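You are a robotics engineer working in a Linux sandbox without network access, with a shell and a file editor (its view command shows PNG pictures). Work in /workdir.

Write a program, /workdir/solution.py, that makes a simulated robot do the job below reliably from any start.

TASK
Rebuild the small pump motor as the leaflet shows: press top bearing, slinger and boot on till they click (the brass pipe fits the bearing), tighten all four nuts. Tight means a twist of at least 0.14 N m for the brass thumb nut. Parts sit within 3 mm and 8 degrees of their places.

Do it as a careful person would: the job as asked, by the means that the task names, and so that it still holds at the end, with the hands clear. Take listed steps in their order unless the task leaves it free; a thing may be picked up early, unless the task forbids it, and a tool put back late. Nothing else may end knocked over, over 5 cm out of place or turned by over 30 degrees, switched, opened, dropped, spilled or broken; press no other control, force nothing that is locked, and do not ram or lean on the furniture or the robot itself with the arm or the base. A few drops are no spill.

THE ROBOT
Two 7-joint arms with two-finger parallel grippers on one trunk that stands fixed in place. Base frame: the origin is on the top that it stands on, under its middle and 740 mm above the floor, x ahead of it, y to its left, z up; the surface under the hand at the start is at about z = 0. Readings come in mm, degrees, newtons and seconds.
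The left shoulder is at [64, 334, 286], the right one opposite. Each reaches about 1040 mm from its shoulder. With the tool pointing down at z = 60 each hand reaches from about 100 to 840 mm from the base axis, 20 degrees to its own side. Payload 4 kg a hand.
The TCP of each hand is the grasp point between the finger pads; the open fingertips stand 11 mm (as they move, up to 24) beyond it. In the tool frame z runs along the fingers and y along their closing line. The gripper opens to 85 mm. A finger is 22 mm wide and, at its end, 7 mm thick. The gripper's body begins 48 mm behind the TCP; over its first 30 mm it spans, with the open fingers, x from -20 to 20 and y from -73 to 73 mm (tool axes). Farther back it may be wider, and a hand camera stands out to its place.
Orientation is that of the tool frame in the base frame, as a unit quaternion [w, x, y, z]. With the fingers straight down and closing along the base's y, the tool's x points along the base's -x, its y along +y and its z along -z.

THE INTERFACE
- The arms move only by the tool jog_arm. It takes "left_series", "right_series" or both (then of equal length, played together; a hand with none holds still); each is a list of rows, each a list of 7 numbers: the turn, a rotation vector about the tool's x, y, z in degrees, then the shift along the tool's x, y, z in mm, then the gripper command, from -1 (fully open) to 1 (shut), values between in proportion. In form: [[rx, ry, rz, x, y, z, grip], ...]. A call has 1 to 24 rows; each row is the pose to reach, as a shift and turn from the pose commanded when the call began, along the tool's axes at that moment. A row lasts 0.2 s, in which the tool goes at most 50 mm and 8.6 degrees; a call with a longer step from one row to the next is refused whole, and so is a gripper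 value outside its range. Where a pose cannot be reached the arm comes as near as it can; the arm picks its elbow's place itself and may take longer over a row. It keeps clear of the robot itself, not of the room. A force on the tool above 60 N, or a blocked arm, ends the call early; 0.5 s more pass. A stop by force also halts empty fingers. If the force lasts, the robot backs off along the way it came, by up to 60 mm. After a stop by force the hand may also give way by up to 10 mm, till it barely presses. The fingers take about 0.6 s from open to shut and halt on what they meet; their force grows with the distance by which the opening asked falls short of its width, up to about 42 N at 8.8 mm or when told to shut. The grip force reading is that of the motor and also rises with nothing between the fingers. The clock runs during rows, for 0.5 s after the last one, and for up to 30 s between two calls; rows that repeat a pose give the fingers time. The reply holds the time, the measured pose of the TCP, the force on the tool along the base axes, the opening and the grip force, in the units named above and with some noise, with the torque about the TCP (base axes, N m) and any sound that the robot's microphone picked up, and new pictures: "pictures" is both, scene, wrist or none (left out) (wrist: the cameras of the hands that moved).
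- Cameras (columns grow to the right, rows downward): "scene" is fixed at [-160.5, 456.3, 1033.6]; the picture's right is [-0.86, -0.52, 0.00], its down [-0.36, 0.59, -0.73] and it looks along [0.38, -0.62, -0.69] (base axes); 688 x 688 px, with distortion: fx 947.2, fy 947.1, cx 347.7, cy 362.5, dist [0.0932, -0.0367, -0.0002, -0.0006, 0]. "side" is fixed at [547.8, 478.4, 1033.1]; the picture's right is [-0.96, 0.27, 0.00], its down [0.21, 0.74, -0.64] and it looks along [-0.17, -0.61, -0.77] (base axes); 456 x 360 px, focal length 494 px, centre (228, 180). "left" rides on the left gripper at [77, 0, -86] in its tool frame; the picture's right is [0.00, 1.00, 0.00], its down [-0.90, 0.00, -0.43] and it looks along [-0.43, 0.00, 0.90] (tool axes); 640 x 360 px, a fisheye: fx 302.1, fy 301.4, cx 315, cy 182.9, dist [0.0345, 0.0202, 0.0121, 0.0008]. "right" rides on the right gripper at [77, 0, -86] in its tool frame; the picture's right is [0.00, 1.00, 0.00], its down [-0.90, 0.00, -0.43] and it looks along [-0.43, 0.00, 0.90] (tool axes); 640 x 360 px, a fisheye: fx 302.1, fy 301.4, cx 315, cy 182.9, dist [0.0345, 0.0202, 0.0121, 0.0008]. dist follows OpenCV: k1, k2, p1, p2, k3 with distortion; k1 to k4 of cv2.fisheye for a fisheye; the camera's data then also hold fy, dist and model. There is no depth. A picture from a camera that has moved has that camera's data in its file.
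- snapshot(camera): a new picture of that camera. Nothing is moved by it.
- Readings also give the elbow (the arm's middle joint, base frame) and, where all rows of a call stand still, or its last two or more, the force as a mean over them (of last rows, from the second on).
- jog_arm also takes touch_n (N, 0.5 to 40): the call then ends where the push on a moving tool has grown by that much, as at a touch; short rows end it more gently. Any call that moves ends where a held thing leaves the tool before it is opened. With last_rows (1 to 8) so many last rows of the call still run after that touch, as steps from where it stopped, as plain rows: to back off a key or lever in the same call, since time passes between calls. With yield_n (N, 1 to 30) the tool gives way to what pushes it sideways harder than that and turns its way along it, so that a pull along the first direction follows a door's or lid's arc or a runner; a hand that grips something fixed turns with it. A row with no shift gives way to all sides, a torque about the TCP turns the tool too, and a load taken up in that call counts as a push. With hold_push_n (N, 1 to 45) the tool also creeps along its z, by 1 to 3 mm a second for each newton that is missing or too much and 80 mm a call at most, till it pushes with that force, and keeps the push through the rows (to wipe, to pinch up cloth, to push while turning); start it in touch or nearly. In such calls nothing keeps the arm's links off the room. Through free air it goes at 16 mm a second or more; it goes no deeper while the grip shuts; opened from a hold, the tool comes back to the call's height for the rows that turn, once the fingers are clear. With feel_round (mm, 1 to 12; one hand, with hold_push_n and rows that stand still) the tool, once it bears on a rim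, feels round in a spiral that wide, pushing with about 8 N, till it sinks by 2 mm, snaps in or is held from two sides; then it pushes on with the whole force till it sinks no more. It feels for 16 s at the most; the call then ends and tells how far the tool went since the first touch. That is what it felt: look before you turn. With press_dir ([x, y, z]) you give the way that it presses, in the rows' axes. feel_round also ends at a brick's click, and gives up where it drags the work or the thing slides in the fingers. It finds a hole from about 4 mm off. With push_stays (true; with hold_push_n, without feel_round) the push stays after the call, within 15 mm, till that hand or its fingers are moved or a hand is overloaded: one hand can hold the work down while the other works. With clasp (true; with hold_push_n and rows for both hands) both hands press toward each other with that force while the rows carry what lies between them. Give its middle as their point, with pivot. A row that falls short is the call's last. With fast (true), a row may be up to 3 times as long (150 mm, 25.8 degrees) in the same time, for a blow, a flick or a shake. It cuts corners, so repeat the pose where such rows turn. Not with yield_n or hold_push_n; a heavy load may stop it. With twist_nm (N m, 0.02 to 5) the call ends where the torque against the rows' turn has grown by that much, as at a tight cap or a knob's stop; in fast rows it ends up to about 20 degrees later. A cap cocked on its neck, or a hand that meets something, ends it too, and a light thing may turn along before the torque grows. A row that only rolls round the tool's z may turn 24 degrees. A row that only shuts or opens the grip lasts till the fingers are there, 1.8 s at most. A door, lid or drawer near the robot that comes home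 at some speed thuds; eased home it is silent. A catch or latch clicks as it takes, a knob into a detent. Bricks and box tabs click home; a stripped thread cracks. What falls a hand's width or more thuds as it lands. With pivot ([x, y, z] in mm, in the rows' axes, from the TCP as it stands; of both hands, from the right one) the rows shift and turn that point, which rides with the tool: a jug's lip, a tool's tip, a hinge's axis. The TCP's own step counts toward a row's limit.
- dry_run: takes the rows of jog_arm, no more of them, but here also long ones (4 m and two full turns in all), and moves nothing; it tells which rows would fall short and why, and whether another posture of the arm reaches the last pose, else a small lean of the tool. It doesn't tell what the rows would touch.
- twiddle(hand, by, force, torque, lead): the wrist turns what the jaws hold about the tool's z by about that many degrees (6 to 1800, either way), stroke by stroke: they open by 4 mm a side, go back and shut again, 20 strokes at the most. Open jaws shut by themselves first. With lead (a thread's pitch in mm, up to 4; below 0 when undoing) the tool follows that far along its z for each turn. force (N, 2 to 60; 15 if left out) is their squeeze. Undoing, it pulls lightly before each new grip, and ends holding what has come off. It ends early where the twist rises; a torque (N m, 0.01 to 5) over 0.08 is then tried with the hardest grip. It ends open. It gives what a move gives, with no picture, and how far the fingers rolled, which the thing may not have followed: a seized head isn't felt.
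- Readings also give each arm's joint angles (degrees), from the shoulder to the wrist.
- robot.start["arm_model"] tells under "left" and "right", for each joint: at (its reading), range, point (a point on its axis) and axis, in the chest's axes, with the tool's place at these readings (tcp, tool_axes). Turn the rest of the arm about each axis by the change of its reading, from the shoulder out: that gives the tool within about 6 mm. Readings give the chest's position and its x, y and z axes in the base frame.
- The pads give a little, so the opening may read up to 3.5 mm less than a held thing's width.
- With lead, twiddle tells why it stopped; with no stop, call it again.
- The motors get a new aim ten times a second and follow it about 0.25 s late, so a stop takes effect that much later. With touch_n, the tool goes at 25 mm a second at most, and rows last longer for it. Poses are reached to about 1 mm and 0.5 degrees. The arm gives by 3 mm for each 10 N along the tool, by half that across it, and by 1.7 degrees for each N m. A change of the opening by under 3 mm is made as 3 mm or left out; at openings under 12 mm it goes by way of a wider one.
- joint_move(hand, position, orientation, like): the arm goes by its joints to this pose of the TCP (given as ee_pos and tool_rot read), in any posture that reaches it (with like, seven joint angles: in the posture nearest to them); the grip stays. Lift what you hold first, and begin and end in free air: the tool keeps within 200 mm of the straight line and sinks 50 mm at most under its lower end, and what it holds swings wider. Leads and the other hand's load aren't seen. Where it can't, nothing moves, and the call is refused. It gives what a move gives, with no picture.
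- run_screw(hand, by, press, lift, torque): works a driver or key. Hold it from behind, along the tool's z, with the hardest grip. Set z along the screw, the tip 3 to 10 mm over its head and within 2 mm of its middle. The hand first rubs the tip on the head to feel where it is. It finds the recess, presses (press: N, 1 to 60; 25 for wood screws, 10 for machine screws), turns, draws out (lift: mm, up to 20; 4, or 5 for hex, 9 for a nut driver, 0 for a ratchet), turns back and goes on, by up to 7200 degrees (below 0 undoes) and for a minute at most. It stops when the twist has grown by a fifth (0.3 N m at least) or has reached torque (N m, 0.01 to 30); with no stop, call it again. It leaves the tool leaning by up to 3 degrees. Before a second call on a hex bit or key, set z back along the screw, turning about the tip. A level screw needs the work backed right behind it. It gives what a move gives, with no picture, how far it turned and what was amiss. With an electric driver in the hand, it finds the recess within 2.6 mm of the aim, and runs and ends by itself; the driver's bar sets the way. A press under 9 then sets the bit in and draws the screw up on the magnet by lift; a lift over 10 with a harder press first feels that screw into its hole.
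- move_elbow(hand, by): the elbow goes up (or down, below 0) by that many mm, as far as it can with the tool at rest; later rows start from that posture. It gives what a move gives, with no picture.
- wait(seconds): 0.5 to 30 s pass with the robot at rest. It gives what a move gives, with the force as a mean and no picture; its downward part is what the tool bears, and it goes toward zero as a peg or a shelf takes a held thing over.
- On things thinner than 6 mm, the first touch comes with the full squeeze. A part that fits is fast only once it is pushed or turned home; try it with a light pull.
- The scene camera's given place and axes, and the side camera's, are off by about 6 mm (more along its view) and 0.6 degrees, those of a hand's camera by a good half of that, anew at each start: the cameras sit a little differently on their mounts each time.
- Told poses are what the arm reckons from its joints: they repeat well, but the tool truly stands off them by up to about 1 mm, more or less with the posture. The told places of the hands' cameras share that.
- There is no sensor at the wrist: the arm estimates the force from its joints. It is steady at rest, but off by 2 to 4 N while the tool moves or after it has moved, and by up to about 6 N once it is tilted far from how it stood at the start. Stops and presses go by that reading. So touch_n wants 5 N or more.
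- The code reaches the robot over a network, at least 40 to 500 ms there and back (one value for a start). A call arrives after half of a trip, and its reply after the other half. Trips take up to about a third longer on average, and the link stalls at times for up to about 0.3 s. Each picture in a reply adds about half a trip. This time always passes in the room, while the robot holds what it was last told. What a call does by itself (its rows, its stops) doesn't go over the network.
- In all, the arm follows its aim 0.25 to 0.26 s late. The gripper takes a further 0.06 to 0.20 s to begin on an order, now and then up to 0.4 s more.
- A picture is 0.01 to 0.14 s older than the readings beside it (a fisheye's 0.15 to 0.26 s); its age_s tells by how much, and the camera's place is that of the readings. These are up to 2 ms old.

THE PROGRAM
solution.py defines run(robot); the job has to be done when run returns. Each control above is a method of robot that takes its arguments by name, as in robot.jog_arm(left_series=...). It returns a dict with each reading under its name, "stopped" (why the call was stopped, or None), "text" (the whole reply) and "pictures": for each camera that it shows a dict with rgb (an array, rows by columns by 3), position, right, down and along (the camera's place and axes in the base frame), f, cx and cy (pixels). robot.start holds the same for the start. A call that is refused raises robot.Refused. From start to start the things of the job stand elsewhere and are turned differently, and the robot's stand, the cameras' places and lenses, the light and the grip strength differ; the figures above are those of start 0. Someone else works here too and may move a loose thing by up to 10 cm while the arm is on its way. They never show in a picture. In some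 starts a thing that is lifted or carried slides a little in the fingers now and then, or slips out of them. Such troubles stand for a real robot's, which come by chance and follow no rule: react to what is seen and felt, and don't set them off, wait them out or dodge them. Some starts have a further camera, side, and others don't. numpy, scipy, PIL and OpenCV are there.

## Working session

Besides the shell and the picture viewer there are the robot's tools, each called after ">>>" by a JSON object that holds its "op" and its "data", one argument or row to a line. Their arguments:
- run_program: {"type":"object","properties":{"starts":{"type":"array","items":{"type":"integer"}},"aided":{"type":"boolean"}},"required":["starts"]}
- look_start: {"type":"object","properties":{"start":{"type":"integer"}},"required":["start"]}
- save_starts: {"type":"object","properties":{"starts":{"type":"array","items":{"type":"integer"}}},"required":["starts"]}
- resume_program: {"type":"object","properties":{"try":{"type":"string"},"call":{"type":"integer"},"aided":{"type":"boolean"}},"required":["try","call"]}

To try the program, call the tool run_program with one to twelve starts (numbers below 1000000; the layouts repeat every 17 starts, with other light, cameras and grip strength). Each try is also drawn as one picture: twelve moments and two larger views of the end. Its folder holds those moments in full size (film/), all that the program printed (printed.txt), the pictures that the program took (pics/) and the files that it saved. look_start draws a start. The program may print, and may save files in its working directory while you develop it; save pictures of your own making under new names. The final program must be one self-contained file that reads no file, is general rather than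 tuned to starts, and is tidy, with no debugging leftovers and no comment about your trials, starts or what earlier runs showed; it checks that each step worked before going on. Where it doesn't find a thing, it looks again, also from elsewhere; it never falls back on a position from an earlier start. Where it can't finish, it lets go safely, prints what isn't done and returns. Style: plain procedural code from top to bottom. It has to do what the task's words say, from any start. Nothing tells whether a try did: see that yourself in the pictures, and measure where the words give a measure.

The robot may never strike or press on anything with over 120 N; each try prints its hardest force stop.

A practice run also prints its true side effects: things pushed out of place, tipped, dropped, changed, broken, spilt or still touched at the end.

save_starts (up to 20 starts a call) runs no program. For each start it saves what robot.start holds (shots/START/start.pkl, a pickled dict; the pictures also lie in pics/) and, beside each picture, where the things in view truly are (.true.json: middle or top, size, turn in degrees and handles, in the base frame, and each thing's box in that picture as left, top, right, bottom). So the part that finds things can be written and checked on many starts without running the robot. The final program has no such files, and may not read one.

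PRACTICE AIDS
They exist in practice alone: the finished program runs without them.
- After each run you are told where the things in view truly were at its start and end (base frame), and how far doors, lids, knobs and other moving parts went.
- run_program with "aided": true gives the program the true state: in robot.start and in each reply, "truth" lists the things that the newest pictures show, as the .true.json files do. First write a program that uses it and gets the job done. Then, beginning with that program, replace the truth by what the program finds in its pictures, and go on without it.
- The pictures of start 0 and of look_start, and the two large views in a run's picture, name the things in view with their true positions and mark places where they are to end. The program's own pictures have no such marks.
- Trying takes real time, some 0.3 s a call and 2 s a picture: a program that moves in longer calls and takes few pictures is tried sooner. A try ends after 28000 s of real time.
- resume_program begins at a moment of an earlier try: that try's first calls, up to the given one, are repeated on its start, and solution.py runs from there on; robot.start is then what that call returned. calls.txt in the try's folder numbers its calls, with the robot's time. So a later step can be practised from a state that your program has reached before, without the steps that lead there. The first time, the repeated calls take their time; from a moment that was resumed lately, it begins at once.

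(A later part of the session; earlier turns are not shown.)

```bash
cd /workdir; cat dev/src/70_fit.py; cat dev/src/15_parts.py
```

```text
# ---------------------------------------------------------------- fitting parts

def lower_onto(xy, entry, seat, heading):
    """Lowers the held part over a point of the jig, from its entry height until its foot is at its seat."""
    def at(z):
        return holding_at(on_jig(*xy, z), heading)

    travel(at(entry + 20))
    for count in range(3):
        gauge(look(at(entry + 20), step=15))
        move(at(entry + 6))
        sink(at(seat - 2))
        if count and depth() > seat + 2.5:
            jog(here(), hold=3, hold_push_n=8, feel_round=3)
            sink(np.r_[here()[:2], at(seat - 2)[2:]])
        log('foot', (held_foot() - on_jig(*xy)).round(1).tolist(), 'seat', seat)
        if depth() < seat + 2.5:
            return
        move(raised(here(), entry + 6 - depth()), step=10)
    raise Trouble('the %s does not go down to its seat' % S.held.kind)


def spring_shows(cam):
    """Whether a light ring runs round the pocket, between its dark wall and its floor."""
    away = bearing_of(S.jig[:2] - cam.eye[:2])
    points = [[[*(S.jig[:2] + r * unit(away + a)), S.bench + 21] for a in range(-120, 121, 5)] for r in np.arange(9, 16.1, 0.5)]
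    light = sample(cam.tone, project(cam, points))[..., 0]
    ridges = [light[i] - np.maximum(light[i - 4:i].min(0), light[i + 1:i + 5].min(0)) for i in range(4, 11)]
    log('spring shows', np.median(np.max(ridges, 0)))
    return np.median(np.max(ridges, 0)) > 0.09


def inspect(kind, xy, seat, heading):
    """Looks from above at a part's place on the jig. Returns whether the part sits there."""
    pose = np.array([*on_jig(*xy, max(seat + height_of(kind) + 60, 135 + 60 * ('rotor' in S.fitted))), heading, 0])
    if np.linalg.norm(pose[:2] - here()[:2]) < 6:
        move(raised(here(), pose[2] - here()[2]), step=25)
    else:
        travel(pose)
    cam, heights, scores = look(pose, width=max(S.width, 45)), np.arange(-8, 26, 2), []
    if kind == 'spring':
        return spring_shows(cam)
    inner, outer, _, top, colour = SHAPES[kind][kind == 'fan']
    for z in seat + heights:
        origin = on_jig(*xy, z)
        edges = part_outline(kind, cam.eye - origin)
        edges = in_view(cam, placed(edges[edges[:, 2] > height_of(kind) - (5 if kind == 'fan' else 25)], origin, np.eye(3)))
        scores.append(edge_score(cam, edges, disc_grid(1.5, 0.5)).max())
    score = np.array(scores)[abs(heights) <= 2].max()
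    face = in_view(cam, circle(*on_jig(*xy, seat + top), (inner + outer) / 2))[:, :3]
    like = shifted(cam, likeness(cam, colour), face, disc_grid(1.5, 0.5)).mean(1).max()
    log('inspect', kind, round(score, 2), round(max(scores), 2), heights[np.argmax(scores)], like)
    if kind == 'rotor' or kind in ('fan', 'sleeve', 'bearing', 'bell') and 'rotor' in S.fitted:
        find_tip(cam)
    return score * like > (0.23 if kind == 'spacer' else 0.15) and score > 0.85 * max(scores)


def find_tip(cam):
    """Measures where the tip of the shaft is; it leans a little until the end bell is on."""
    origin, shifts = on_jig(0, 0, SHAFT_TOP - height_of('rotor')), disc_grid(5, 0.5)
    edges = part_outline('rotor', cam.eye - origin)
    edges = edges[edges[:, 2] > 112]
    scores = edge_score(cam, placed(edges, origin, np.eye(3)), shifts)
    x, share = fit_edges(lambda x: [(cam, placed(edges, origin + x, np.eye(3)))], shifts[scores.argmax()], [2, 2, 0.3])
    log('tip', x.round(2).tolist(), share, scores.max())
    if share > 0.3:
        S.tip = x[:2] @ spin(S.jig_yaw)[:2, :2]


def shift_by(shift):
    """Shifts the pose that the hand is told to hold, whatever it bears on."""
    count = min(20, math.ceil(np.linalg.norm(shift)))
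    grip_order = float(np.clip(1 - S.width / 42.5, -1, 1))
    rows = [[0, 0, 0, *(shift @ S.aim_axes * min(1, (i + 1) / count)).tolist(), grip_order] for i in range(count + 2)]
    return call('jog_arm', right_series=rows, pictures='none')


def push_home():
    """Pushes down, harder step by step, until a click is heard. The hand leans in to make up for the arm's give."""
    start, clicked, count = here(), False, 0
    step = 3.5 * np.r_[-0.16 * unit(bearing_of(start[:2] - S.base) + 10), -1]
    while not clicked and count < 10 and S.reply['right_ft_force'][2] < 36:
        clicked, count = 'snap' in str(shift_by(step).get('heard')), count + 1
    shift_by(-count * step)
    return clicked


def press_top(xy, top, heading):
    """Presses with the shut fingertips on what stands at a point of the jig. Returns whether it clicked."""
    pose = np.array([*on_jig(*xy, top + fingertip(0)), heading, 0])
    if np.linalg.norm(pose[:2] - here()[:2]) > 6 or abs(wrap(heading - here()[3])) > 20:
        travel(raised(pose, 25))
    move(raised(pose, 25))
    move(raised(pose, 6), width=0, hold=3)
    jog(raised(pose, -6), step=1, touch_n=5)
    log('touch', tool()[0][2] - fingertip(0) - S.bench, 'expected', top)
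    clicked = abs(here()[2] - pose[2]) < 4 and push_home()
    move(raised(here(), 35), step=10)
    return clicked


def hand_pose_over(rotor):
    """A pose from which a bearing can be slid onto the rotor where it stands on the bench, or None."""
    room = free_room([rotor])
    for heading in sorted(range(-150, 151, 15), key=abs):
        low = raised(grasp_pose(resting('bearing', rotor.xy), heading, 0), 85)
        if hand_gap(room, low[:3], tool_axes(heading, 0), 30) > 12 and reachable(low, raised(low, 100)):
            return low
    return None


def is_tight(rotor):
    """Tries the held bearing lightly on the rotor's shaft: a press fit stops at its seat, a plain one slides past."""
    pose = hand_pose_over(rotor)
    if pose is None:
        raise Trouble('there is no room over the rotor')

    def at(z):
        return holding_at(np.array([*rotor.xy, S.bench + z]), pose[3])

    travel(at(185))
    cam = look(at(185))
    gauge(cam)
    blank_out(cam, load_points(cam.tcp, cam.tool))
    if not pinpoint(cam, rotor):
        raise Trouble('the rotor is no longer where it was')
    move(at(170))
    move(at(142), step=15)
    sink(at(88))
    reached = depth()
    log('dry fit', reached)
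    move(at(150), step=8)
    if reached > BEARING_SEAT + 4:
        raise Trouble('the bearing does not go onto the shaft')
    return reached > BEARING_SEAT - 3.5


def fetch_plain_bearing():
    """The two bearings look alike, but only one is a press fit on the shaft. This takes the other."""
    for part in [p for p in S.loose if p.kind == 'bearing' and p.floor]:
        take(part)
        set_aside()
    if not any(p.tight for p in S.loose):
        rotor = standing('rotor')
        if hand_pose_over(rotor) is None:
            take(rotor)
            rotor = set_aside()
        fetch('bearing')
        S.held.part.tight = is_tight(rotor)
        if not S.held.part.tight:
            return
        set_aside()
    fetch('bearing')


def screw(degrees):
    """Turns the nut between the fingers by that much, or until it is tight. Returns how far, and whether it is."""
    rolled, tight, S.held = 0, False, None
    for _ in range(8):
        if tight or rolled > degrees - 20:
            break
        reply = call('twiddle', hand='right', by=min(degrees - rolled, 1800), lead=PITCH, torque=0.2)
        rolled, tight = rolled + reply['fingers rolled'], 'torque asked' in str(reply['stopped'])
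    S.width = opening()
    return rolled, tight


def stud_heading(stud):
    return wrap(bearing_of(stud) + 90, 180)


# The jig, in its own frame: x points away from its label, z up from the bench.
STUDS = [(35.35, 35.35), (35.35, -35.35), (-35.35, -35.35), (-35.35, 35.35)]
STUD_TOP = 128.8
SHAFT_TOP = 160.
BEARING_SEAT = 95
CUP = (0., 80.3)
PITCH = 0.8
PLATE = 8

# What stands on the jig's plate, as upright tubes (place, inner radius, outer radius, foot, top),
# and what some parts add to that beyond their plain shapes.
JIG_TUBES = [((0, 0), 0, 15.3, 8, 16), ((0, 0), 15.3, 19.6, 8, 27), ((0, 0), 19.6, 41.3, 8, 22), ((0, 0), 35.5, 38, 22, 27),
             (CUP, 0, 16, 0, 32), *[(stud, 0, r, 8, top) for stud in STUDS for r, top in ((7.3, 22), (2.5, STUD_TOP))]]
ADDED_TUBES = {'stator': [((0, 0), 19.6, 38.3, 30, 72)], 'fan': [((0, 0), 14, 30, 86.5, 95.5)],
               'bell': [(stud, 0, 7.3, 102, 110) for stud in STUDS]}

# Colours relative to the green mat: the logs of brightness, red over green and blue over green,
# and how far each may stray.
COLOURS = {
    'mat': ((-0.3, 0, 0), (0.7, 0.05, 0.05)),
    'glare': ((0.5, 0.15, 0), (0.25, 0.08, 0.2)),
    'steel': ((-0.2, 0.15, 0.07), (0.7, 0.07, 0.07)),
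    'cream': ((0.1, 0.18, 0.03), (0.4, 0.07, 0.07)),
    'black': ((-1.2, 0.09, 0.05), (0.7, 0.15, 0.15)),
    'red': ((-0.6, 1, 0.2), (0.9, 0.5, 0.14)),
    'copper': ((-1.1, 0.75, -0.4), (0.8, 0.3, 0.25)),
    'brass': ((-0.2, 0.27, -0.55), (0.8, 0.15, 0.35)),
    'blue': ((-0.2, -0.33, 0.32), (0.9, 0.2, 0.12)),
    'orange': ((0, 0.58, -0.8), (0.6, 0.25, 0.6)),
}

# The parts as upright tubes (inner radius, outer radius, foot, top, colour); the first is the plainest.
SHAPES = {
    'spring': [(11.8, 14.5, 2, 5.5, 'steel')],
    'bearing': [(8, 12.4, 0, 9, 'red'), (5, 8, 0, 9, None), (12.4, 15, 0, 9, None)],
    'stator': [(22, 32, 10, 63, 'copper'), (38.3, 41, 0, 80, 'black')],
    'rotor': [(0, 16.9, 48.5, 51, 'steel'), (12.7, 16.9, 48.5, 51, None), (0, 18.3, 21, 48.5, None),
              (0, 4.8, 0, 126, None), (0, 3.5, 126, 138, None)],
    'fan': [(8.8, 30, 8.5, 10.5, 'cream'), (5, 8.8, 0, 28, 'cream'), (8.8, 13, 0, 3, None)],
    'sleeve': [(5.3, 7.8, 0, 12, 'brass')],
    'bell': [(20, 41.3, 4, 12, 'steel'), (6.6, 20, 12, 32, 'steel')],
    'spacer': [(2.9, 7, 0, 10, 'black')],
    'nut': [(2.5, 10.7, 4, 13, 'brass'), (2.5, 6, 0, 4, None)],
    'slinger': [(5, 8.5, 0, 11.4, 'blue'), (8.5, 12.5, 0, 2, 'blue')],
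    'capacitor': [(0, 11.5, 54, 55.2, 'cream'), (0, 12.6, 0, 54, None)],
    'boot': [(0, 13.3, 19.8, 21.8, 'orange'), (12.8, 15.5, 0, 19.8, None)],
    'pipe': [(5.6, 10.4, 58, 64, 'brass'), (5.6, 7.6, 0, 58, None)],
}
TERMINALS = (0, 5, 57, 62, 'brass')
EITHER_WAY_UP = ('spring', 'bearing', 'sleeve', 'spacer')
COUNTS = {'bearing': 2, 'spacer': 4, 'nut': 4}

# Where each part is held: its radius there, the fingertips' height, and the height of what lies under them.
GRIPS = {
    'spring': (14.5, 3, 0), 'bearing': (15, 4, 0), 'stator': (41, 56, 0), 'rotor': (5, 102, 49),
    'fan': (8.8, 21.5, 19.5), 'sleeve': (7.8, 3, 0), 'bell': (20, 20, 15), 'spacer': (7, 2.5, 0),
    'nut': (10.7, 4.5, 0), 'slinger': (8.5, 3.5, 2), 'capacitor': (12.5, 36, 0), 'boot': (15.3, 6, 0),
    'pipe': (10.2, 48, 0),
}
```

```bash
cd /workdir; cat dev/src/40_find.py
```

```text
# ---------------------------------------------------------------- how parts look

def radius_of(kind):
    return max(tube[1] for tube in SHAPES[kind])


def reach_of(kind):
    return 58 if kind == 'bell' else radius_of(kind)


def height_of(kind):
    return max(tube[3] for tube in SHAPES[kind])


def resting(kind, xy, tilt=0, yaw=0, floor=0, tight=False, **more):
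    """A part at rest: its middle is over xy, its top is tilted toward the yaw, and its floor is so high over the bench."""
    return SimpleNamespace(kind=kind, xy=np.array(xy), tilt=tilt, yaw=yaw, floor=floor, tight=tight, doubtful=False, **more)


def frame_of(part):
    """The place of a resting part's foot, and its axes."""
    axes = spin(part.yaw) @ turn_about((0, 1, 0), part.tilt)
    low = (rim_points(part.kind) @ axes[2]).min() if part.tilt else 0
    return np.array([*(part.xy - axes[:2, 2] * height_of(part.kind) / 2), S.bench + part.floor - low]), axes


@functools.lru_cache(None)
def rim_points(kind):
    """Points on the outer rims of a part, in its own frame."""
    rims = [circle(0, 0, z, outer, 24) for _, outer, *ends, _ in SHAPES[kind] for z in ends]
    return np.vstack(rims + [circle(0, 0, 4, reach_of(kind), 24)] * (kind == 'bell'))[:, :3]


def part_outline(kind, eye):
    """The edges of a part that show from the eye, in the part's frame."""
    tubes, height = [tube[:4] for tube in SHAPES[kind]], height_of(kind)
    near, far = (3, 2) if eye[2] > height / 2 else (2, 3)
    side_on = np.hypot(*eye[:2]) > 1.2 * abs(eye[2] - height / 2)
    rims = {(r, tube[near]) for tube in tubes for r in tube[:2] if r}
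    rims |= {(tube[1], tube[far]) for tube in tubes if side_on or tube[far] in (0, height) and tube[3] - tube[2] > 8}
    edges = [circle(0, 0, z, r) for r, z in sorted(rims)]
    edges += [flanks(0, 0, outer, z0, z1, eye) for _, outer, z0, z1 in tubes if z1 - z0 > (3 if side_on else 15)]
    edges = np.vstack(edges)
    return edges[~hidden(edges[:, :3], eye, tubes)]


def outline_in(cam, kind, foot, axes):
    """The edges of a part that the camera sees, in the base frame."""
    return in_view(cam, placed(part_outline(kind, (cam.eye - foot) @ axes), foot, axes))


def likeness(cam, colour):
    """How much each pixel looks like that colour (0 to 1), also where glare has washed it out."""
    def near(middle, spread):
        return 1 / (1 + (((cam.tone - np.float32(middle)) / np.float32(spread)) ** 2).sum(-1) ** 2 / 4)

    if colour not in cam.likes:
        middle, spread = np.array(COLOURS[colour])
        like = near(middle, spread)
        if colour in ('red', 'blue', 'orange', 'brass'):
            pale = 0.35 * middle + 0.65 * np.array([0, 0.15, 0.07])
            like = np.maximum(like, 0.85 * near([0.4, *pale[1:]], [0.4, *np.maximum(0.35 * spread[1:], 0.08)]))
        cam.likes[colour] = np.maximum(like, 0.6 * near(*COLOURS['glare'])) if colour == 'brass' else like
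    return cam.likes[colour]


@functools.lru_cache(None)
def skin(tube, grown=0):
    """Points all over a tube that has grown by that much."""
    inner, outer, z0, z1 = np.array(tube[:4]) + [0, grown, -grown, grown]
    rings = [(inner + share * (outer - inner), z) for share in (0.3, 0.7) for z in (z0, z1)]
    rings += [(outer, z) for z in np.linspace(z0, z1, 2 + int((z1 - z0) / 5))[1:-1]]
    return np.vstack([circle(0, 0, z, r, 16)[:, :3] for r, z in rings])


def colour_score(cam, part, shifts):
    """For each shift, how well a part has its colours, with the mat all round it and not in its bore.

    A fallen part may show its shaded side, so there it also counts that the part covers the mat.
    On the jig, any other colour will do round the part.
    """
    kind, (foot, axes) = part.kind, frame_of(part)
    tubes, eye = [tube[:4] for tube in SHAPES[kind]], (cam.eye - foot) @ axes

    def share(points, colour):
        points = in_view(cam, points @ axes.T + foot)
        return shifted(cam, likeness(cam, colour), points, shifts).sum(1) / (len(points) + 1e-6), len(points) ** 0.5

    def shown(tube):
        return skin(tube)[~hidden(skin(tube), eye, tubes)]

    fallen = axes[2, 2] < 0.99
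    marks = [TERMINALS] * (3 if fallen else 1) if kind == 'capacitor' else []
    faces = [share(shown(tube), tube[4]) for tube in SHAPES[kind] + marks if tube[4]]
    halo = np.vstack([skin(tube, 2.5) for tube in tubes])
    halo = halo[~hidden(2 * halo - eye, eye, [(0, *tube[1:]) for tube in tubes], -1.2)]
    score = sum(s * weight for s, weight in faces) / (sum(weight for _, weight in faces) + 1e-6)
    if part.floor:
        return score * (1 - 0.7 * share(halo, SHAPES[kind][0][4])[0])
    if kind in ('spring', 'bearing'):
        score *= 1 - share(circle(0, 0, 6, tubes[0][0] / 2.5, 8)[:, :3], SHAPES[kind][0][4])[0]
    if fallen:
        body = np.vstack([shown(tube) for tube in tubes])
        covered = np.maximum(1 - share(body, 'mat')[0], share(body, SHAPES[kind][0][4])[0])
        score = (0.3 + 0.7 * score) * covered ** (2 if kind == 'rotor' else 1)
    return score * (0.3 + 0.7 * share(halo, 'mat')[0])


def bearable(part, shifts):
    """For each shift, how well a part is borne by the jig and the motor: it is neither sunk into them nor afloat."""
    foot, axes = frame_of(part)
    points = np.vstack([rim_points(part.kind), *map(skin, SHAPES[part.kind])]) @ axes.T + foot
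    cells = (points[:, 1::-1] + shifts[:, None, 1::-1] - S.jig[1::-1] + JIG_REACH) / CELL
    sunk, near = (sample(heights, cells) + S.bench - points[:, 2] for heights in S.relief)
    sunk, near = np.sort(sunk, 1)[:, -1 - len(points) // 40], near.max(1)
    return np.exp(-(np.maximum(sunk - 2, 0) / 3) ** 2 - (np.maximum(-near - 4, 0) / 4) ** 2)


def match(cams, part, reach, step=0.7, leeway=0.):
    """The part at its best place within reach: how sure that is (0 to 1), and how much of the pictures it explains.

    The leeway is added to the score of its edges, where they may be faint or not yet well placed.
    """
    frame, shifts = frame_of(part), disc_grid(reach, step)
    outlines = [outline_in(cam, part.kind, *frame) for cam in cams]
    edges = np.mean([edge_score(cam, outline, shifts) for cam, outline in zip(cams, outlines)], 0)
    colours = np.mean([colour_score(cam, part, shifts) for cam in cams], 0)
    scores = (edges + leeway + 0.2 * (part.kind == 'spring')) * colours
    if part.floor and np.linalg.norm(part.xy - S.jig[:2]) < 120:
        whole = sum(len(part_outline(part.kind, (cam.eye - frame[0]) @ frame[1])) for cam in cams)
        scores *= bearable(part, shifts) * (sum(map(len, outlines)) / whole) ** 0.5
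    best, length = scores.argmax(), sum(lengths(cam, outline).sum() for cam, outline in zip(cams, outlines))
    return resting(part.kind, part.xy + shifts[best, :2], part.tilt, part.yaw, part.floor, sure=scores[best],
                   edges=edges[best], merit=scores[best] * length ** 0.4 * (0.85 if part.tilt % 90 else 1))


# ---------------------------------------------------------------- finding the parts

def view_weight(cam, points):
    """How well the camera sees these points: best from near, from above and clear of the fingers."""
    d = cam.eye - points
    return visibility(cam, points) * (d[..., 2] / (d * d).sum(-1) * 300) ** 4


def best_views(cams, kind, xy, count=4, floor=0):
    rim = circle(*xy, floor + SHAPES[kind][0][3], SHAPES[kind][0][1], 12)[:, :3]
    weights = [(np.mean if floor else np.min)(view_weight(cam, rim)) for cam in cams]
    return [cams[i] for i in np.argsort(weights)[::-1][:count] if weights[i] >= 0.1 * max(weights)]


def examine(cams, kind, xy):
    """Fits a part that stands upright near xy."""
    return match(best_views(cams, kind, xy), resting(kind, xy), 4 + radius_of(kind) / 5)


def ground_grid(low, high, step=2.):
    x, y = np.meshgrid(np.arange(low[0], high[0], step), np.arange(low[1], high[1], step), indexing='ij')
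    return np.dstack([x, y, 0 * x + S.bench])


def colour_map(cams, colour, points):
    """How much a grid of points looks like that colour, like the mat and unlike the mat, over all views."""
    total, weight = 0, 0.02
    for cam in cams:
        w, mat = view_weight(cam, points)[..., None] ** 0.5, likeness(cam, 'mat')
        likes = np.dstack([likeness(cam, colour) * (1 - mat), mat, 1 - mat])
        total, weight = total + w * sample(likes, project(cam, points)), weight + w
    return cv2.split(np.float32(total / weight))


def ring_mean(image, inner, outer):
    g = np.arange(-round(outer / CELL), round(outer / CELL) + 1) * CELL
    ring = np.abs(np.hypot(*np.meshgrid(g, g)) - (inner + outer) / 2) <= (outer - inner) / 2
    return cv2.filter2D(image, -1, ring / ring.sum(), borderType=cv2.BORDER_CONSTANT)


def peaks_of(score, ground, apart, count):
    peaks = np.argwhere((score >= cv2.dilate(score, np.ones((int(apart / CELL) * 2 + 1,) * 2))) & (score > 0.03))
    return [ground[i, j, :2] for i, j in sorted(peaks, key=lambda p: -score[p[0], p[1]])[:count]]


def candidates(cams, kind, ground):
    """The cells of a ground grid where the part's plainest face has its colour, with the mat round it."""
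    inner, outer, _, z, colour = SHAPES[kind][0]
    face, mat, _ = colour_map(cams, colour, ground + [0, 0, z])
    around = ring_mean(mat, radius_of(kind) + 2.1, radius_of(kind) + 8)
    return peaks_of(ring_mean(face, inner, outer) * around ** (2 if kind == 'spacer' else 1), ground, 8, 24)


def is_among(part, parts):
    return any(p.kind == part.kind and np.linalg.norm(p.xy - part.xy) < 6 and abs(p.floor - part.floor) < 12
               for p in parts)


def merit_of(part):
    return part.merit


def promise(part):
    """The merit of a match; it counts less where such a part has been reached for in vain."""
    return part.merit * (0.5 if is_among(part, S.let_down) else 1)


def find_parts(cams, wanted):
    """The best upright match for each wanted kind of part, so that no two of them overlap."""
    ground = ground_grid(S.jig[:2] + [-420, -490], S.jig[:2] + [190, 240])
    rivals = {'nut', 'sleeve'} if {'nut', 'sleeve'} & set(wanted) else set()
    matches = [examine(cams, kind, xy) for kind in sorted(set(wanted) | rivals) for xy in candidates(cams, kind, ground)]
    for part in matches:
        part.merit = part.sure + (radius_of(part.kind) > 25)
        if is_among(part, S.let_down):
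            part.merit /= 2
    wanted, taken, found = list(wanted), [], []
    for part in sorted(matches, key=merit_of, reverse=True):
        if part.sure < 0.16 or np.abs(part.xy - S.jig[:2]).max() < 62 or any(
                np.linalg.norm(part.xy - p.xy) < radius_of(part.kind) + reach_of(p.kind) - 6 for p in taken):
            continue
        taken.append(part)
        if part.kind in wanted:
            wanted.remove(part.kind)
            found.append(part)
    return found


def make_out(cams, kind, xy, floor=0):
    """The pose, among all in which a part can rest near xy, that suits the pictures best. On the jig its floor is fitted too."""
    size = math.hypot(radius_of(kind), height_of(kind) / 2)
    step, options = (12 if size < 25 else 8 if size < 50 else 5), []
    for tilt in range(0, (31 if floor else 1) if kind == 'spring' else 91 if kind in EITHER_WAY_UP else 181, 30):
        floors = {floor, max(floor - radius_of(kind) / 2, min(floor, PLATE))} if tilt in (30, 150) else {floor}
        rough = [max((match(cams, resting(kind, xy, tilt, yaw, z), size, size / 16, size / 300) for z in floors), key=merit_of)
                 for yaw in range(0, 360 if tilt % 180 else 1, step)]
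        peaks = [p for i, p in enumerate(rough) if p.merit >= max(rough[i - 1].merit, rough[(i + 1) % len(rough)].merit)]
        free = [tilt % 180 > 0 and (tilt != 90 or size > 50), tilt % 180 > 0, floor > 0]
        for part in sorted(peaks, key=merit_of, reverse=True)[:5 if tilt == 90 else 2]:
            best = match(cams, part, 1 + size / 12, 0.5)
            for by in (step / 2, step / 2, step / 4, step / 8):
                changes = np.diag([1.2 * by, by, 5 * by / step])[free]
                poses = [best.tilt, best.yaw, best.floor] + np.vstack([changes, -changes])
                best = max([match(cams, resting(kind, best.xy, *pose), 2, 0.5) for pose in poses] + [best], key=merit_of)
            options.append(best)
    S.options = sorted(options, key=merit_of, reverse=True)  #DBG
    return max(options, key=merit_of)


def ear_outline(yaw):
    rims = [circle(*(50 * unit(yaw + 45 + 90 * i)), 12, r) for i in range(4) for r in (2.9, 7.3)]
    rims = np.vstack(rims)
    return rims[np.hypot(rims[:, 0], rims[:, 1]) > 46]


def pinpoint(cam, part):
    """Measures a part on the bench from close by. Returns whether it is still about where it was."""
    near = match(screened([cam]) if part.floor else [cam], part, 4 + radius_of(part.kind) / 5)
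    log('pinpoint', part.kind, near.xy - part.xy, near.sure, near.edges)
    if (near.sure + near.edges / 2 < 0.18) if part.tilt or part.floor else (near.sure < 0.15 and near.edges < 0.45):
        S.let_down.append(part)
        return False
    part.xy = near.xy
    if part.tilt:
        return True
    origin = frame_of(part)[0]
    edges = part_outline(part.kind, cam.eye - origin)
    if part.kind == 'bell':
        part.yaw = max(range(90), key=lambda a: edge_score(
            cam, in_view(cam, placed(ear_outline(a), origin, np.eye(3))), disc_grid(1, 1)).max())
        edges = np.vstack([edges, ear_outline(part.yaw)])
    edges = placed(in_view(cam, placed(edges, origin, np.eye(3))), -origin, np.eye(3))
    x, share = fit_edges(lambda x: [(cam, placed(edges, origin + [x[0], x[1], 0], spin(x[2])))], [0, 0, 0],
                         [1, 1, 1 if part.kind == 'bell' else 0.01])
    log('   fit', x, share)
    part.xy, part.yaw = part.xy + x[:2], part.yaw + x[2]
    return True


def nameplate(cams, xy):
    """Which way the stator's nameplate faces, by how much that is in doubt, and how well each side was seen."""
    angles = np.arange(360)
    normals = np.array([[*unit(a), 0] for a in angles])
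    foot, contrast, weight = normals * 41.3 + [*xy, S.bench], 0, 1e-6
    for cam in cams:
        pixels = project(cam, foot + np.array([[[0, 0, z]] for z in (27, 33, 39, 45, 51, 67, 70, 73)]))
        light, d = sample(cam.tone, pixels)[..., 0], cam.eye - foot - [0, 0, 40]
        facing = (d * normals).sum(1) / (d * d).sum(1) * 300
        w = np.maximum(facing - 0.12, 0) ** 2 * sample(cam.clear, pixels).min(0)
        contrast, weight = contrast + w * (np.median(light[:5], 0) - light[5:].mean(0)), weight + w
    seen = np.minimum(weight / 0.02, 1)
    bright = seen * (np.clip(contrast / weight, 0, 0.6) - 0.3)
    scores = np.array([bright[np.abs(wrap(angles - a)) <= 42].sum() for a in angles])
    likely = wrap(angles[scores > scores.max() - 0.6] - scores.argmax())
    return scores.argmax() + likely.mean(), np.ptp(likely) + 360 * (scores.max() < 4), seen
```

```bash
cd /workdir; ls runs | tail -8; grep -n -E "found|=== step|TROUBLE|search|study|INJ|inject" runs/034_start8/log.txt | cut -c1-420 | head -50
```

```text
033_start1
033_start10
033_start14
033_start4
034_start12
034_start2
034_start5
034_start8
31:[19 48/75] found 19 of 20 [('stator', [-18.0, -471.0], np.float64(0.39)), ('bell', [218.0, -615.0], np.float64(0.27)), ('fan', [227.0, -418.0], np.float64(0.21)), ('pipe', [373.0, -370.0], np.float64(0.51)), ('bearing', [219.0, -264.0], np.float64(0.48)), ('spacer', [422.0, -418.0], np.float64(0.46)), ('spacer', [432.0, -469.0], np.float64(0.43)), ('spring', [180.0, -314.0], np.float64(0.41)), ('boot', [236.0, -16
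61:[34 95/143] found 19 of 20 [('stator', [-18.0, -471.0], np.float64(0.35)), ('bell', [218.0, -616.0], np.float64(0.28)), ('fan', [226.0, -418.0], np.float64(0.24)), ('pipe', [373.0, -370.0], np.float64(0.57)), ('bearing', [220.0, -264.0], np.float64(0.51)), ('spacer', [169.0, -477.0], np.float64(0.48)), ('spacer', [254.0, -496.0], np.float64(0.48)), ('spring', [180.0, -314.0], np.float64(0.47)), ('spacer', [431.0, 
62:[34 95/145] === step 0 after call 34 clear the room round the jig
63:[34 95/147] === step 1 after call 34 fit the wave spring
130:[68 160/229] === step 2 after call 68 fit the bottom bearing
217:[113 257/395] === step 3 after call 113 fit the stator
294:[151 344/532] === step 4 after call 151 fit the rotor
327:[166 376/585] === step 5 after call 166 fit the fan
391:[198 431/685] === step 6 after call 198 fit the sleeve
413:[209 454/718] INJECT sleeve at [  71. -198.] z 175 t 0.18 fitted 5 
414:[209 454/718] TROUBLE injected drop of the sleeve 
436:[220 478/762] found 14 of 15 [('bell', [218.0, -616.0], np.float64(0.27)), ('spacer', [423.0, -418.0], np.float64(0.44)), ('spacer', [432.0, -468.0], np.float64(0.41)), ('pipe', [374.0, -370.0], np.float64(0.39)), ('nut', [387.0, -684.0], np.float64(0.39)), ('spacer', [254.0, -495.0], np.float64(0.38)), ('spacer', [169.0, -477.0], np.float64(0.37)), ('boot', [237.0, -165.0], np.float64(0.36)), ('nut', [125.0, -15
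437:[220 478/788] search [('bea', [315.0, -503.0], 16, 0, np.float64(0.12), np.float64(1.35)), ('bea', [324.0, -198.0], 53, 0, np.float64(0.06), np.float64(0.5))]
454:[230 522/854] study bearing [ 314.8 -503.5] 0.0 3 [([313.3, -506.9], 10, 24, 0, np.float64(0.08), np.float64(0.81)), ([315.8, -503.4], 53, 218, 0, np.float64(0.05), np.float64(0.46)), ([317.7, -505.4], 60, 40, 0, np.float64(0.05), np.float64(0.46))]
471:[240 551/901] study bearing [ 323.7 -198.5] 0.0 3 [([324.7, -217.1], 55, 87, 0, np.float64(0.04), np.float64(0.4)), ([323.7, -222.6], 21, 345, 0, np.float64(0.03), np.float64(0.34)), ([314.8, -197.5], 60, 296, 0, np.float64(0.03), np.float64(0.32))]
472:[240 551/919] search [('bea', [377.0, -291.0], 69, 102, np.float64(0.07), np.float64(0.57))]
487:[248 589/975] study bearing [ 376.8 -291.2] 102.0 3 [([368.5, -302.4], 90, 315, 102, np.float64(0.03), np.float64(0.34)), ([368.5, -302.4], 90, 135, 102, np.float64(0.03), np.float64(0.34)), ([364.1, -278.9], 67, 348, 103, np.float64(0.03), np.float64(0.33))]
488:[248 589/983] search [('sle', [398.0, -469.0], 0, 0, np.float64(0.34), np.float64(2.83)), ('sle', [310.0, -502.0], 23, 0, np.float64(0.2), np.float64(1.42)), ('sle', [224.0, -153.0], 55, 0, np.float64(0.11), np.float64(0.78)), ('sle', [326.0, -195.0], 90, 0, np.float64(0.06), np.float64(0.43))]
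505:[258 626/1030] study sleeve [ 397.8 -469.1] 0 3 [([397.2, -469.8], 0, 0, 0, np.float64(0.43), np.float64(3.49)), ([398.4, -469.8], 90, 321, 0, np.float64(0.26), np.float64(2.13)), ([398.4, -469.8], 90, 141, 0, np.float64(0.26), np.float64(2.13))]
535:[273 666/1094] found 14 of 15 [('bell', [218.0, -616.0], np.float64(0.29)), ('spacer', [254.0, -496.0], np.float64(0.49)), ('spacer', [169.0, -477.0], np.float64(0.48)), ('spacer', [423.0, -418.0], np.float64(0.47)), ('pipe', [374.0, -370.0], np.float64(0.46)), ('spacer', [432.0, -468.0], np.float64(0.43)), ('nut', [387.0, -684.0], np.float64(0.39)), ('sleeve', [398.0, -469.0], np.float64(0.39)), ('nut', [313.0, 
536:[273 666/1114] search [('bea', [314.0, -198.0], 67, 0, np.float64(0.07), np.float64(0.66))]
553:[283 727/1178] study bearing [ 313.9 -198. ] 0.0 3 [([315.9, -206.8], 58, 15, 0, np.float64(0.04), np.float64(0.39)), ([320.3, -200.9], 56, 210, 0, np.float64(0.03), np.float64(0.34)), ([324.7, -203.4], 32, 189, 0, np.float64(0.03), np.float64(0.27))]
554:[283 727/1203] search [('bea', [271.0, -318.0], 90, 5, np.float64(0.07), np.float64(0.78)), ('bea', [328.0, -201.0], 0, 32, np.float64(0.06), np.float64(0.71))]
570:[292 813/1301] study bearing [ 270.9 -318.3] 4.88 3 [([265.4, -300.6], 71, 0, 7, np.float64(0.07), np.float64(0.74)), ([268.4, -316.3], 90, 156, 4, np.float64(0.03), np.float64(0.32)), ([262.5, -308.0], 90, 186, 6, np.float64(0.03), np.float64(0.32))]
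580:[297 832/1330] study bearing [ 327.8 -201.4] 32.0 2 [([321.9, -220.6], 90, 88, 32, np.float64(0.06), np.float64(0.57)), ([320.5, -202.9], 53, 184, 32, np.float64(0.05), np.float64(0.47)), ([328.3, -202.9], 0, 0, 30, np.float64(0.05), np.float64(0.46))]
615:[314 873/1391] === step 7 after call 314 fit the top bearing
675:[346 928/1471] study bearing [ 372.8 -442.4] 0 3 [([373.8, -442.9], 12, 62, 0, np.float64(0.08), np.float64(0.88)), ([375.3, -442.9], 55, 33, 0, np.float64(0.06), np.float64(0.57)), ([372.8, -445.9], 90, 81, 0, np.float64(0.04), np.float64(0.52))]
687:[352 946/1492] TROUBLE the fingers missed the bearing 
710:[364 972/1536] found 13 of 14 [('bell', [218.0, -615.0], np.float64(0.27)), ('spacer', [423.0, -418.0], np.float64(0.42)), ('spacer', [254.0, -495.0], np.float64(0.38)), ('nut', [387.0, -684.0], np.float64(0.38)), ('spacer', [432.0, -468.0], np.float64(0.38)), ('pipe', [374.0, -370.0], np.float64(0.38)), ('spacer', [170.0, -476.0], np.float64(0.37)), ('nut', [126.0, -152.0], np.float64(0.36)), ('boot', [234.0, -1
711:[364 972/1562] search [('bea', [375.0, -441.0], 26, 0, np.float64(0.13), np.float64(1.45)), ('bea', [319.0, -207.0], 74, 0, np.float64(0.06), np.float64(0.51))]
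728:[374 1010/1606] study bearing [ 375.  -440.9] 0.0 3 [([375.9, -443.9], 10, 180, 0, np.float64(0.08), np.float64(0.78)), ([372.5, -440.9], 90, 118, 0, np.float64(0.05), np.float64(0.55)), ([372.5, -440.9], 90, 298, 0, np.float64(0.05), np.float64(0.55))]
743:[382 1052/1660] study bearing [ 318.8 -206.9] 0.0 3 [([333.5, -217.2], 90, 272, 0, np.float64(0.04), np.float64(0.48)), ([333.5, -217.2], 90, 92, 0, np.float64(0.04), np.float64(0.48)), ([329.1, -216.7], 67, 118, 0, np.float64(0.04), np.float64(0.43))]
744:[382 1052/1688] search [('bea', [376.0, -290.0], 67, 100, np.float64(0.07), np.float64(0.55)), ('bea', [293.0, -236.0], 90, 8, np.float64(0.06), np.float64(0.43))]
761:[392 1091/1744] study bearing [ 376.3 -289.6] 100.12 3 [([361.6, -295.1], 60, 339, 98, np.float64(0.03), np.float64(0.31)), ([369.0, -277.4], 90, 174, 100, np.float64(0.03), np.float64(0.31)), ([371.9, -282.7], 90, 159, 105, np.float64(0.02), np.float64(0.28))]
776:[400 1128/1800] study bearing [ 293.1 -236.3] 8.0 3 [([295.1, -231.9], 90, 154, 10, np.float64(0.02), np.float64(0.28)), ([295.1, -231.9], 90, 334, 10, np.float64(0.02), np.float64(0.28)), ([278.9, -253.6], 90, 14, 10, np.float64(0.02), np.float64(0.26))]
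805:[414 1163/1863] found 13 of 14 [('bell', [218.0, -616.0], np.float64(0.29)), ('spacer', [254.0, -495.0], np.float64(0.49)), ('pipe', [374.0, -370.0], np.float64(0.46)), ('spacer', [169.0, -476.0], np.float64(0.45)), ('spacer', [422.0, -418.0], np.float64(0.44)), ('spacer', [432.0, -468.0], np.float64(0.42)), ('nut', [387.0, -684.0], np.float64(0.39)), ('nut', [372.0, -442.0], np.float64(0.37)), ('boot', [230.0, -
806:[414 1163/1880] search [('bea', [226.0, -163.0], 34, 0, np.float64(0.08), np.float64(0.94)), ('bea', [316.0, -199.0], 58, 0, np.float64(0.06), np.float64(0.58))]
822:[423 1228/1958] study bearing [ 226.1 -162.9] 0.0 3 [([230.1, -176.6], 90, 261, 0, np.float64(0.06), np.float64(0.7)), ([230.1, -176.6], 90, 81, 0, np.float64(0.06), np.float64(0.7)), ([223.2, -160.5], 90, 146, 0, np.float64(0.06), np.float64(0.67))]
836:[430 1249/1992] study bearing [ 315.9 -199. ] 0.0 3 [([314.0, -207.3], 60, 318, 0, np.float64(0.04), np.float64(0.35)), ([323.8, -214.2], 90, 104, 0, np.float64(0.03), np.float64(0.29)), ([323.8, -214.2], 90, 284, 0, np.float64(0.03), np.float64(0.29))]
837:[430 1249/2019] search [('bea', [271.0, -318.0], 90, 6, np.float64(0.06), np.float64(0.76)), ('bea', [328.0, -203.0], 0, 32, np.float64(0.06), np.float64(0.67))]
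853:[439 1322/2107] study bearing [ 270.9 -318.3] 6.12 3 [([268.4, -316.3], 90, 180, 4, np.float64(0.04), np.float64(0.43)), ([268.4, -316.3], 90, 0, 4, np.float64(0.04), np.float64(0.43)), ([265.0, -317.8], 60, 332, 6, np.float64(0.02), np.float64(0.22))]
867:[446 1352/2157] study bearing [ 328.3 -202.9] 32.0 3 [([328.3, -203.4], 0, 0, 30, np.float64(0.05), np.float64(0.56)), ([328.3, -221.1], 90, 92, 32, np.float64(0.03), np.float64(0.38)), ([328.3, -221.1], 90, 272, 32, np.float64(0.03), np.float64(0.38))]
892:[458 1387/2203] TROUBLE the fingers missed the bearing 
915:[470 1411/2247] found 13 of 14 [('bell', [218.0, -616.0], np.float64(0.27)), ('spacer', [432.0, -468.0], np.float64(0.4)), ('nut', [387.0, -684.0], np.float64(0.4)), ('spacer', [255.0, -495.0], np.float64(0.39)), ('pipe', [374.0, -370.0], np.float64(0.39)), ('spacer', [423.0, -418.0], np.float64(0.38)), ('spacer', [170.0, -477.0], np.float64(0.37)), ('nut', [126.0, -152.0], np.float64(0.35)), ('nut', [373.0, -443
916:[470 1411/2261] search [('bea', [375.0, -442.0], 26, 0, np.float64(0.13), np.float64(1.44)), ('bea', [324.0, -198.0], 60, 0, np.float64(0.05), np.float64(0.46))]
933:[480 1450/2319] study bearing [ 375.4 -441.5] 0.0 3 [([375.5, -444.5], 10, 60, 0, np.float64(0.08), np.float64(0.78)), ([373.0, -441.1], 90, 118, 0, np.float64(0.05), np.float64(0.55)), ([373.0, -441.1], 90, 298, 0, np.float64(0.05), np.float64(0.55))]
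948:[488 1493/2379] study bearing [ 324.2 -198.5] 0 3 [([329.1, -217.7], 71, 116, 0, np.float64(0.04), np.float64(0.42)), ([315.4, -203.9], 56, 330, 0, np.float64(0.04), np.float64(0.35)), ([328.6, -213.7], 90, 282, 0, np.float64(0.03), np.float64(0.33))]
949:[488 1493/2434] search [('bea', [273.0, -320.0], 90, 8, np.float64(0.05), np.float64(0.54)), ('bea', [376.0, -290.0], 67, 100, np.float64(0.06), np.float64(0.53)), ('bea', [338.0, -214.0], 90, 34, np.float64(0.04), np.float64(0.41))]
966:[498 1558/2527] study bearing [ 273.4 -320.2] 8.0 3 [([265.6, -316.3], 67, -2, 4, np.float64(0.06), np.float64(0.59)), ([263.6, -315.8], 90, 177, 5, np.float64(0.03), np.float64(0.32)), ([270.6, -311.0], 90, 60, 13, np.float64(0.02), np.float64(0.25))]
980:[505 1606/2589] study bearing [ 376.3 -290.2] 100.12 3 [([361.6, -278.9], 60, 12, 103, np.float64(0.04), np.float64(0.44)), ([369.9, -279.0], 90, 168, 100, np.float64(0.02), np.float64(0.25)), ([369.9, -279.0], 90, -12, 100, np.float64(0.02), np.float64(0.25))]
```

```bash
cd /workdir; cat dev/v.py; sed -n '31p;61p' runs/034_start8/log.txt | sed 's/np.float64//g'; ls runs/034_start8 | head -20; cat dev/src/12_dbg.py; cat dev/ev.sh
```

```text
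# offline loader: exec(open('dev/v.py').read())
import pickle,glob,json,sys,time,traceback
for _f in sorted(glob.glob('/workdir/dev/src/*.py')):
    if 'dbg' not in _f: exec(compile(open(_f).read(),_f,'exec'))
np.set_printoptions(suppress=True,precision=3,linewidth=170)
QUIET=False
def log(*a):
    if not QUIET: print(*a)
def load(p): return pickle.load(open(p,'rb'))
def grid(ims,n,path='v/a.png'):
    h=max(i.shape[0] for i in ims); w=max(i.shape[1] for i in ims)
    ims=[cv2.copyMakeBorder(np.ascontiguousarray(i),0,h-i.shape[0],0,w-i.shape[1],0) for i in ims]
    while len(ims)%n: ims.append(ims[0]*0)
    cv2.imwrite(path,np.vstack([np.hstack(ims[i:i+n]) for i in range(0,len(ims),n)])[...,::-1])
def truth(s): return json.load(open(f'/workdir/shots/{s%17}/pics/000_scene.true.json'))['things']
def crop(cam,centre,half,px=300,edges=None,found=None,gamma=0.7):
    u=project(cam,np.array(centre,float)); k=px/(2*half*302/np.linalg.norm(np.array(centre)-cam.eye))
    M=np.array([[-k,0,px/2+k*u[0]],[0,-k,px/2+k*u[1]]])
    im=cv2.warpAffine((255*(cam.rgb/255.)**gamma).astype(np.uint8),M,(px,px),flags=cv2.INTER_CUBIC)
    if edges is not None:
        for i,p in enumerate(project(cam,edges[:,:3])):
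            good=found is None or (np.linalg.norm(p-found[1][i])<0.7 and found[2][i]>0.2)
            cv2.circle(im,tuple(np.round(M@[*p,1]).astype(int).tolist()),1 if px>=250 else 0,(255,0,255) if good else (0,255,255),-1)
    return im
def show(i,centre,half,px=300):
    cam,edges=S.dbg[0][i]; return crop(cam,centre,half,px,edges,S.dbg[1][i])
def pic(run,n):
    v=load(glob.glob(f'/workdir/runs/{run}*/p{n:03d}.pkl')[0]); S.mount=v['mount']; S.held=v['held']; S.jig=v['jig']; S.jig_yaw=v['jig_yaw']; S.bench=0 if v['jig'] is None else v['jig'][2]
    cam=hand_view(v,v['tcp'],v['R'],v['width']); cam.v=v; return cam
def zoom(run,ns,box=(215,100,415,330),k=1.6,cols=4,gamma=0.7):
    grid([cv2.resize((255*(pic(run,n).rgb[box[1]:box[3],box[0]:box[2]]/255.)**gamma).astype(np.uint8),None,fx=k,fy=k,interpolation=cv2.INTER_CUBIC) for n in ns],cols)
def upgrade(st):
    for p in st['loose']+st.get('let_down',[]): p.__dict__.setdefault('floor',0); p.__dict__.setdefault('doubtful',False)
    if st.get('pipe'): st['pipe'].held.part.__dict__.setdefault('floor',0)
    vars(S).update(st)
    if 'seated' not in st:
        fits=[x[2:] for x in STEPS if x[1] is fit][:len([k for k in S.fitted if k!='pipe'])]
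        S.seated=[resting(f[0],on_jig(*(f[1] or (0,0)))[:2],floor=f[4]) for f in fits]
def overlay(cams,part,px=260,half=None):
    f,a=frame_of(part); mid=f+a[:,2]*height_of(part.kind)/2
    return [crop(c,mid,half or max(radius_of(part.kind),height_of(part.kind)/2)*1.3+12,px,outline_in(c,part.kind,f,a)) for c in cams]
[19 48/75] found 19 of 20 [('stator', [-18.0, -471.0], (0.39)), ('bell', [218.0, -615.0], (0.27)), ('fan', [227.0, -418.0], (0.21)), ('pipe', [373.0, -370.0], (0.51)), ('bearing', [219.0, -264.0], (0.48)), ('spacer', [422.0, -418.0], (0.46)), ('spacer', [432.0, -469.0], (0.43)), ('spring', [180.0, -314.0], (0.41)), ('boot', [236.0, -164.0], (0.39)), ('nut', [387.0, -684.0], (0.39)), ('nut', [122.0, -152.0], (0.38)), ('spacer', [254.0, -495.0], (0.36)), ('slinger', [98.0, -198.0], (0.36)), ('spacer', [169.0, -476.0], (0.35)), ('sleeve', [413.0, -525.0], (0.35)), ('nut', [372.0, -512.0], (0.31)), ('nut', [137.0, -381.0], (0.28)), ('rotor', [352.0, -158.0], (0.28)), ('capacitor', [306.0, -434.0], (0.2))]
[34 95/143] found 19 of 20 [('stator', [-18.0, -471.0], (0.35)), ('bell', [218.0, -616.0], (0.28)), ('fan', [226.0, -418.0], (0.24)), ('pipe', [373.0, -370.0], (0.57)), ('bearing', [220.0, -264.0], (0.51)), ('spacer', [169.0, -477.0], (0.48)), ('spacer', [254.0, -496.0], (0.48)), ('spring', [180.0, -314.0], (0.47)), ('spacer', [431.0, -468.0], (0.47)), ('spacer', [422.0, -418.0], (0.46)), ('sleeve', [414.0, -524.0], (0.4)), ('nut', [387.0, -684.0], (0.39)), ('nut', [121.0, -152.0], (0.36)), ('boot', [230.0, -167.0], (0.35)), ('nut', [373.0, -511.0], (0.34)), ('nut', [136.0, -381.0], (0.33)), ('slinger', [98.0, -198.0], (0.32)), ('rotor', [352.0, -159.0], (0.29)), ('capacitor', [306.0, -434.0], (0.28))]
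calls.txt
film
film.png
log.txt
p001.pkl
p002.pkl
p003.pkl
p004.pkl
p005.pkl
p006.pkl
p007.pkl
p008.pkl
p009.pkl
p010.pkl
p011.pkl
p012.pkl
p013.pkl
p014.pkl
p015.pkl
p016.pkl
import traceback, time, pickle, base64, zlib
np.set_printoptions(suppress=True, precision=1, linewidth=200)
T0 = time.time(); LOG = open('log.txt', 'w'); CALLS = [0]; PICS = [0]; TAG = ['']
def log(*a):
    print('[%d %.0f/%.0f]' % (CALLS[0], S.reply.get('time_s', 0), time.time() - T0), *[round(float(x), 2) if isinstance(x, (float, np.floating)) else x for x in a], file=LOG, flush=True)
def note(control, arguments):
    CALLS[0] += 1; r = S.reply
    extra = [k + (': %s' % (v,) if v is not None and v is not True else '') for k, v in r.items() if not k.startswith(('left_', 'right_', 'chest', 'text', 'time_s', 'pictures', 'stopped', 'truth', 'arm_model', 'right joints'))]
    extra += ['TEXT ' + l for l in r.get('text', '').splitlines() if l.strip() and not l.startswith(('left_', 'right_', 'chest', 'time_s', 'right joints', 'left joints', 'stopped')) and not any(l[:12] in e for e in extra)]
    opts = {k: v for k, v in arguments.items() if k not in ('right_series', 'left_series', 'pictures', 'position', 'orientation', 'like', 'hand')}
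    if 'right_ee_pos' in r:
        log('   ', control[:5], opts or '', np.r_[tool()[0], here()[3:]], 'w', r['right_width'], 'g%.0f' % r['right_grip_force'], 'F', np.array(r['right_ft_force']), (r['stopped'] or '').replace('the force on the tool changed by as much as was asked','TOUCH').replace('(right hand)','').split('; the commanded')[0], *extra)
    else: log('   ', control, opts, *extra)
    watch_truth()
def keep(picture):
    PICS[0] += 1; tcp, R = tool()
    pickle.dump(dict(picture, tcp=tcp, R=R, width=opening(), tag=TAG[0], mount=S.mount, held=S.held, jig=getattr(S, 'jig', None), jig_yaw=getattr(S, 'jig_yaw', 0), truth=S.reply.get('truth')), open('p%03d.pkl' % PICS[0], 'wb'))
    log('    picture', PICS[0], TAG[0])
def checkpoint(step, name):
    TAG[0] = str(step)
    pickle.dump({k: v for k, v in vars(S).items() if k not in ('robot', 'reply', 'dbg', 'cams')}, open('state_%s.pkl' % step, 'wb'))
    log('=== step', step, 'after call', CALLS[0], name)
    if step >= LAST: S.heights = None; del STEPS[1:]; raise Done
def restore(steps):
    if STATE:
        vars(S).update(pickle.loads(zlib.decompress(base64.b64decode(STATE)))); del steps[:int(FIRST)]
        for p in S.loose + S.let_down + ([S.pipe.held.part] if S.pipe else []): p.__dict__.setdefault('floor', 0); p.__dict__.setdefault('doubtful', False)
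        if not S.seated:
            fits = [x[2:] for x in STEPS if x[1] is fit][:len([k for k in S.fitted if k != 'pipe'])]
            S.seated = [resting(f[0], on_jig(*(f[1] or (0, 0)))[:2], floor=f[4]) for f in fits]
    return bool(STATE)
SEEN = []
class Done(Exception): pass
def watch_truth():
    for t in S.reply.get('truth') or []:
        c = np.array(t['centre'])
        if S.held and S.held.kind in t['name'] and np.linalg.norm(c - held_foot()) < t['size'][2] / 2 + 25: continue
        if not any(n == t['name'] and np.linalg.norm(c - o) < 2.5 and abs(k - t['tilt']) < 3 for n, o, k in SEEN):
            if sum(n == t['name'] for n, o, k in SEEN) >= max([v for k, v in COUNTS.items() if k in t['name']] + [1]) - ('nut' in t['name']):
                log('    TRUTH', t['name'], t['centre'], 'yaw', t['yaw'], 'tilt', t['tilt'], t['foot_top_z'])
            SEEN.append((t['name'], c, t['tilt']))
def versus_truth():
    tcp, R = tool(); h = S.held
    for t in S.reply.get('truth') or []:
        mid = tcp + R @ (h.foot + h.axes[:, 2] * t['size'][2] / 2)
        if h.kind in t['name'] and np.linalg.norm(t['centre'] - mid) < 30:
            log('    held truly off by', (t['centre'] - mid) @ R, 'tilt', t['tilt'], 'told tilt', round(math.degrees(math.acos(min(1, (R @ h.axes)[2, 2]))), 1))
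#!/bin/bash
# ev.sh RUN : the events of a run
for f in /workdir/runs/$1*/log.txt; do echo "== $f"; grep -E "INJECT|LANDED|TROUBLE|GIVEN|study|search|REFUSED|\] found|set aside|\] take|Error" $f | sed -E 's/np.float64//g; s/^\[([0-9]+) [0-9/]+\] +/\1 /; s/ +/ /g; s/(found [0-9]+ of [0-9]+).*/\1/' | awk -v n=${2:-0} '/INJECT|TROUBLE/{p=1} p' | cut -c1-${3:-170}; done
```

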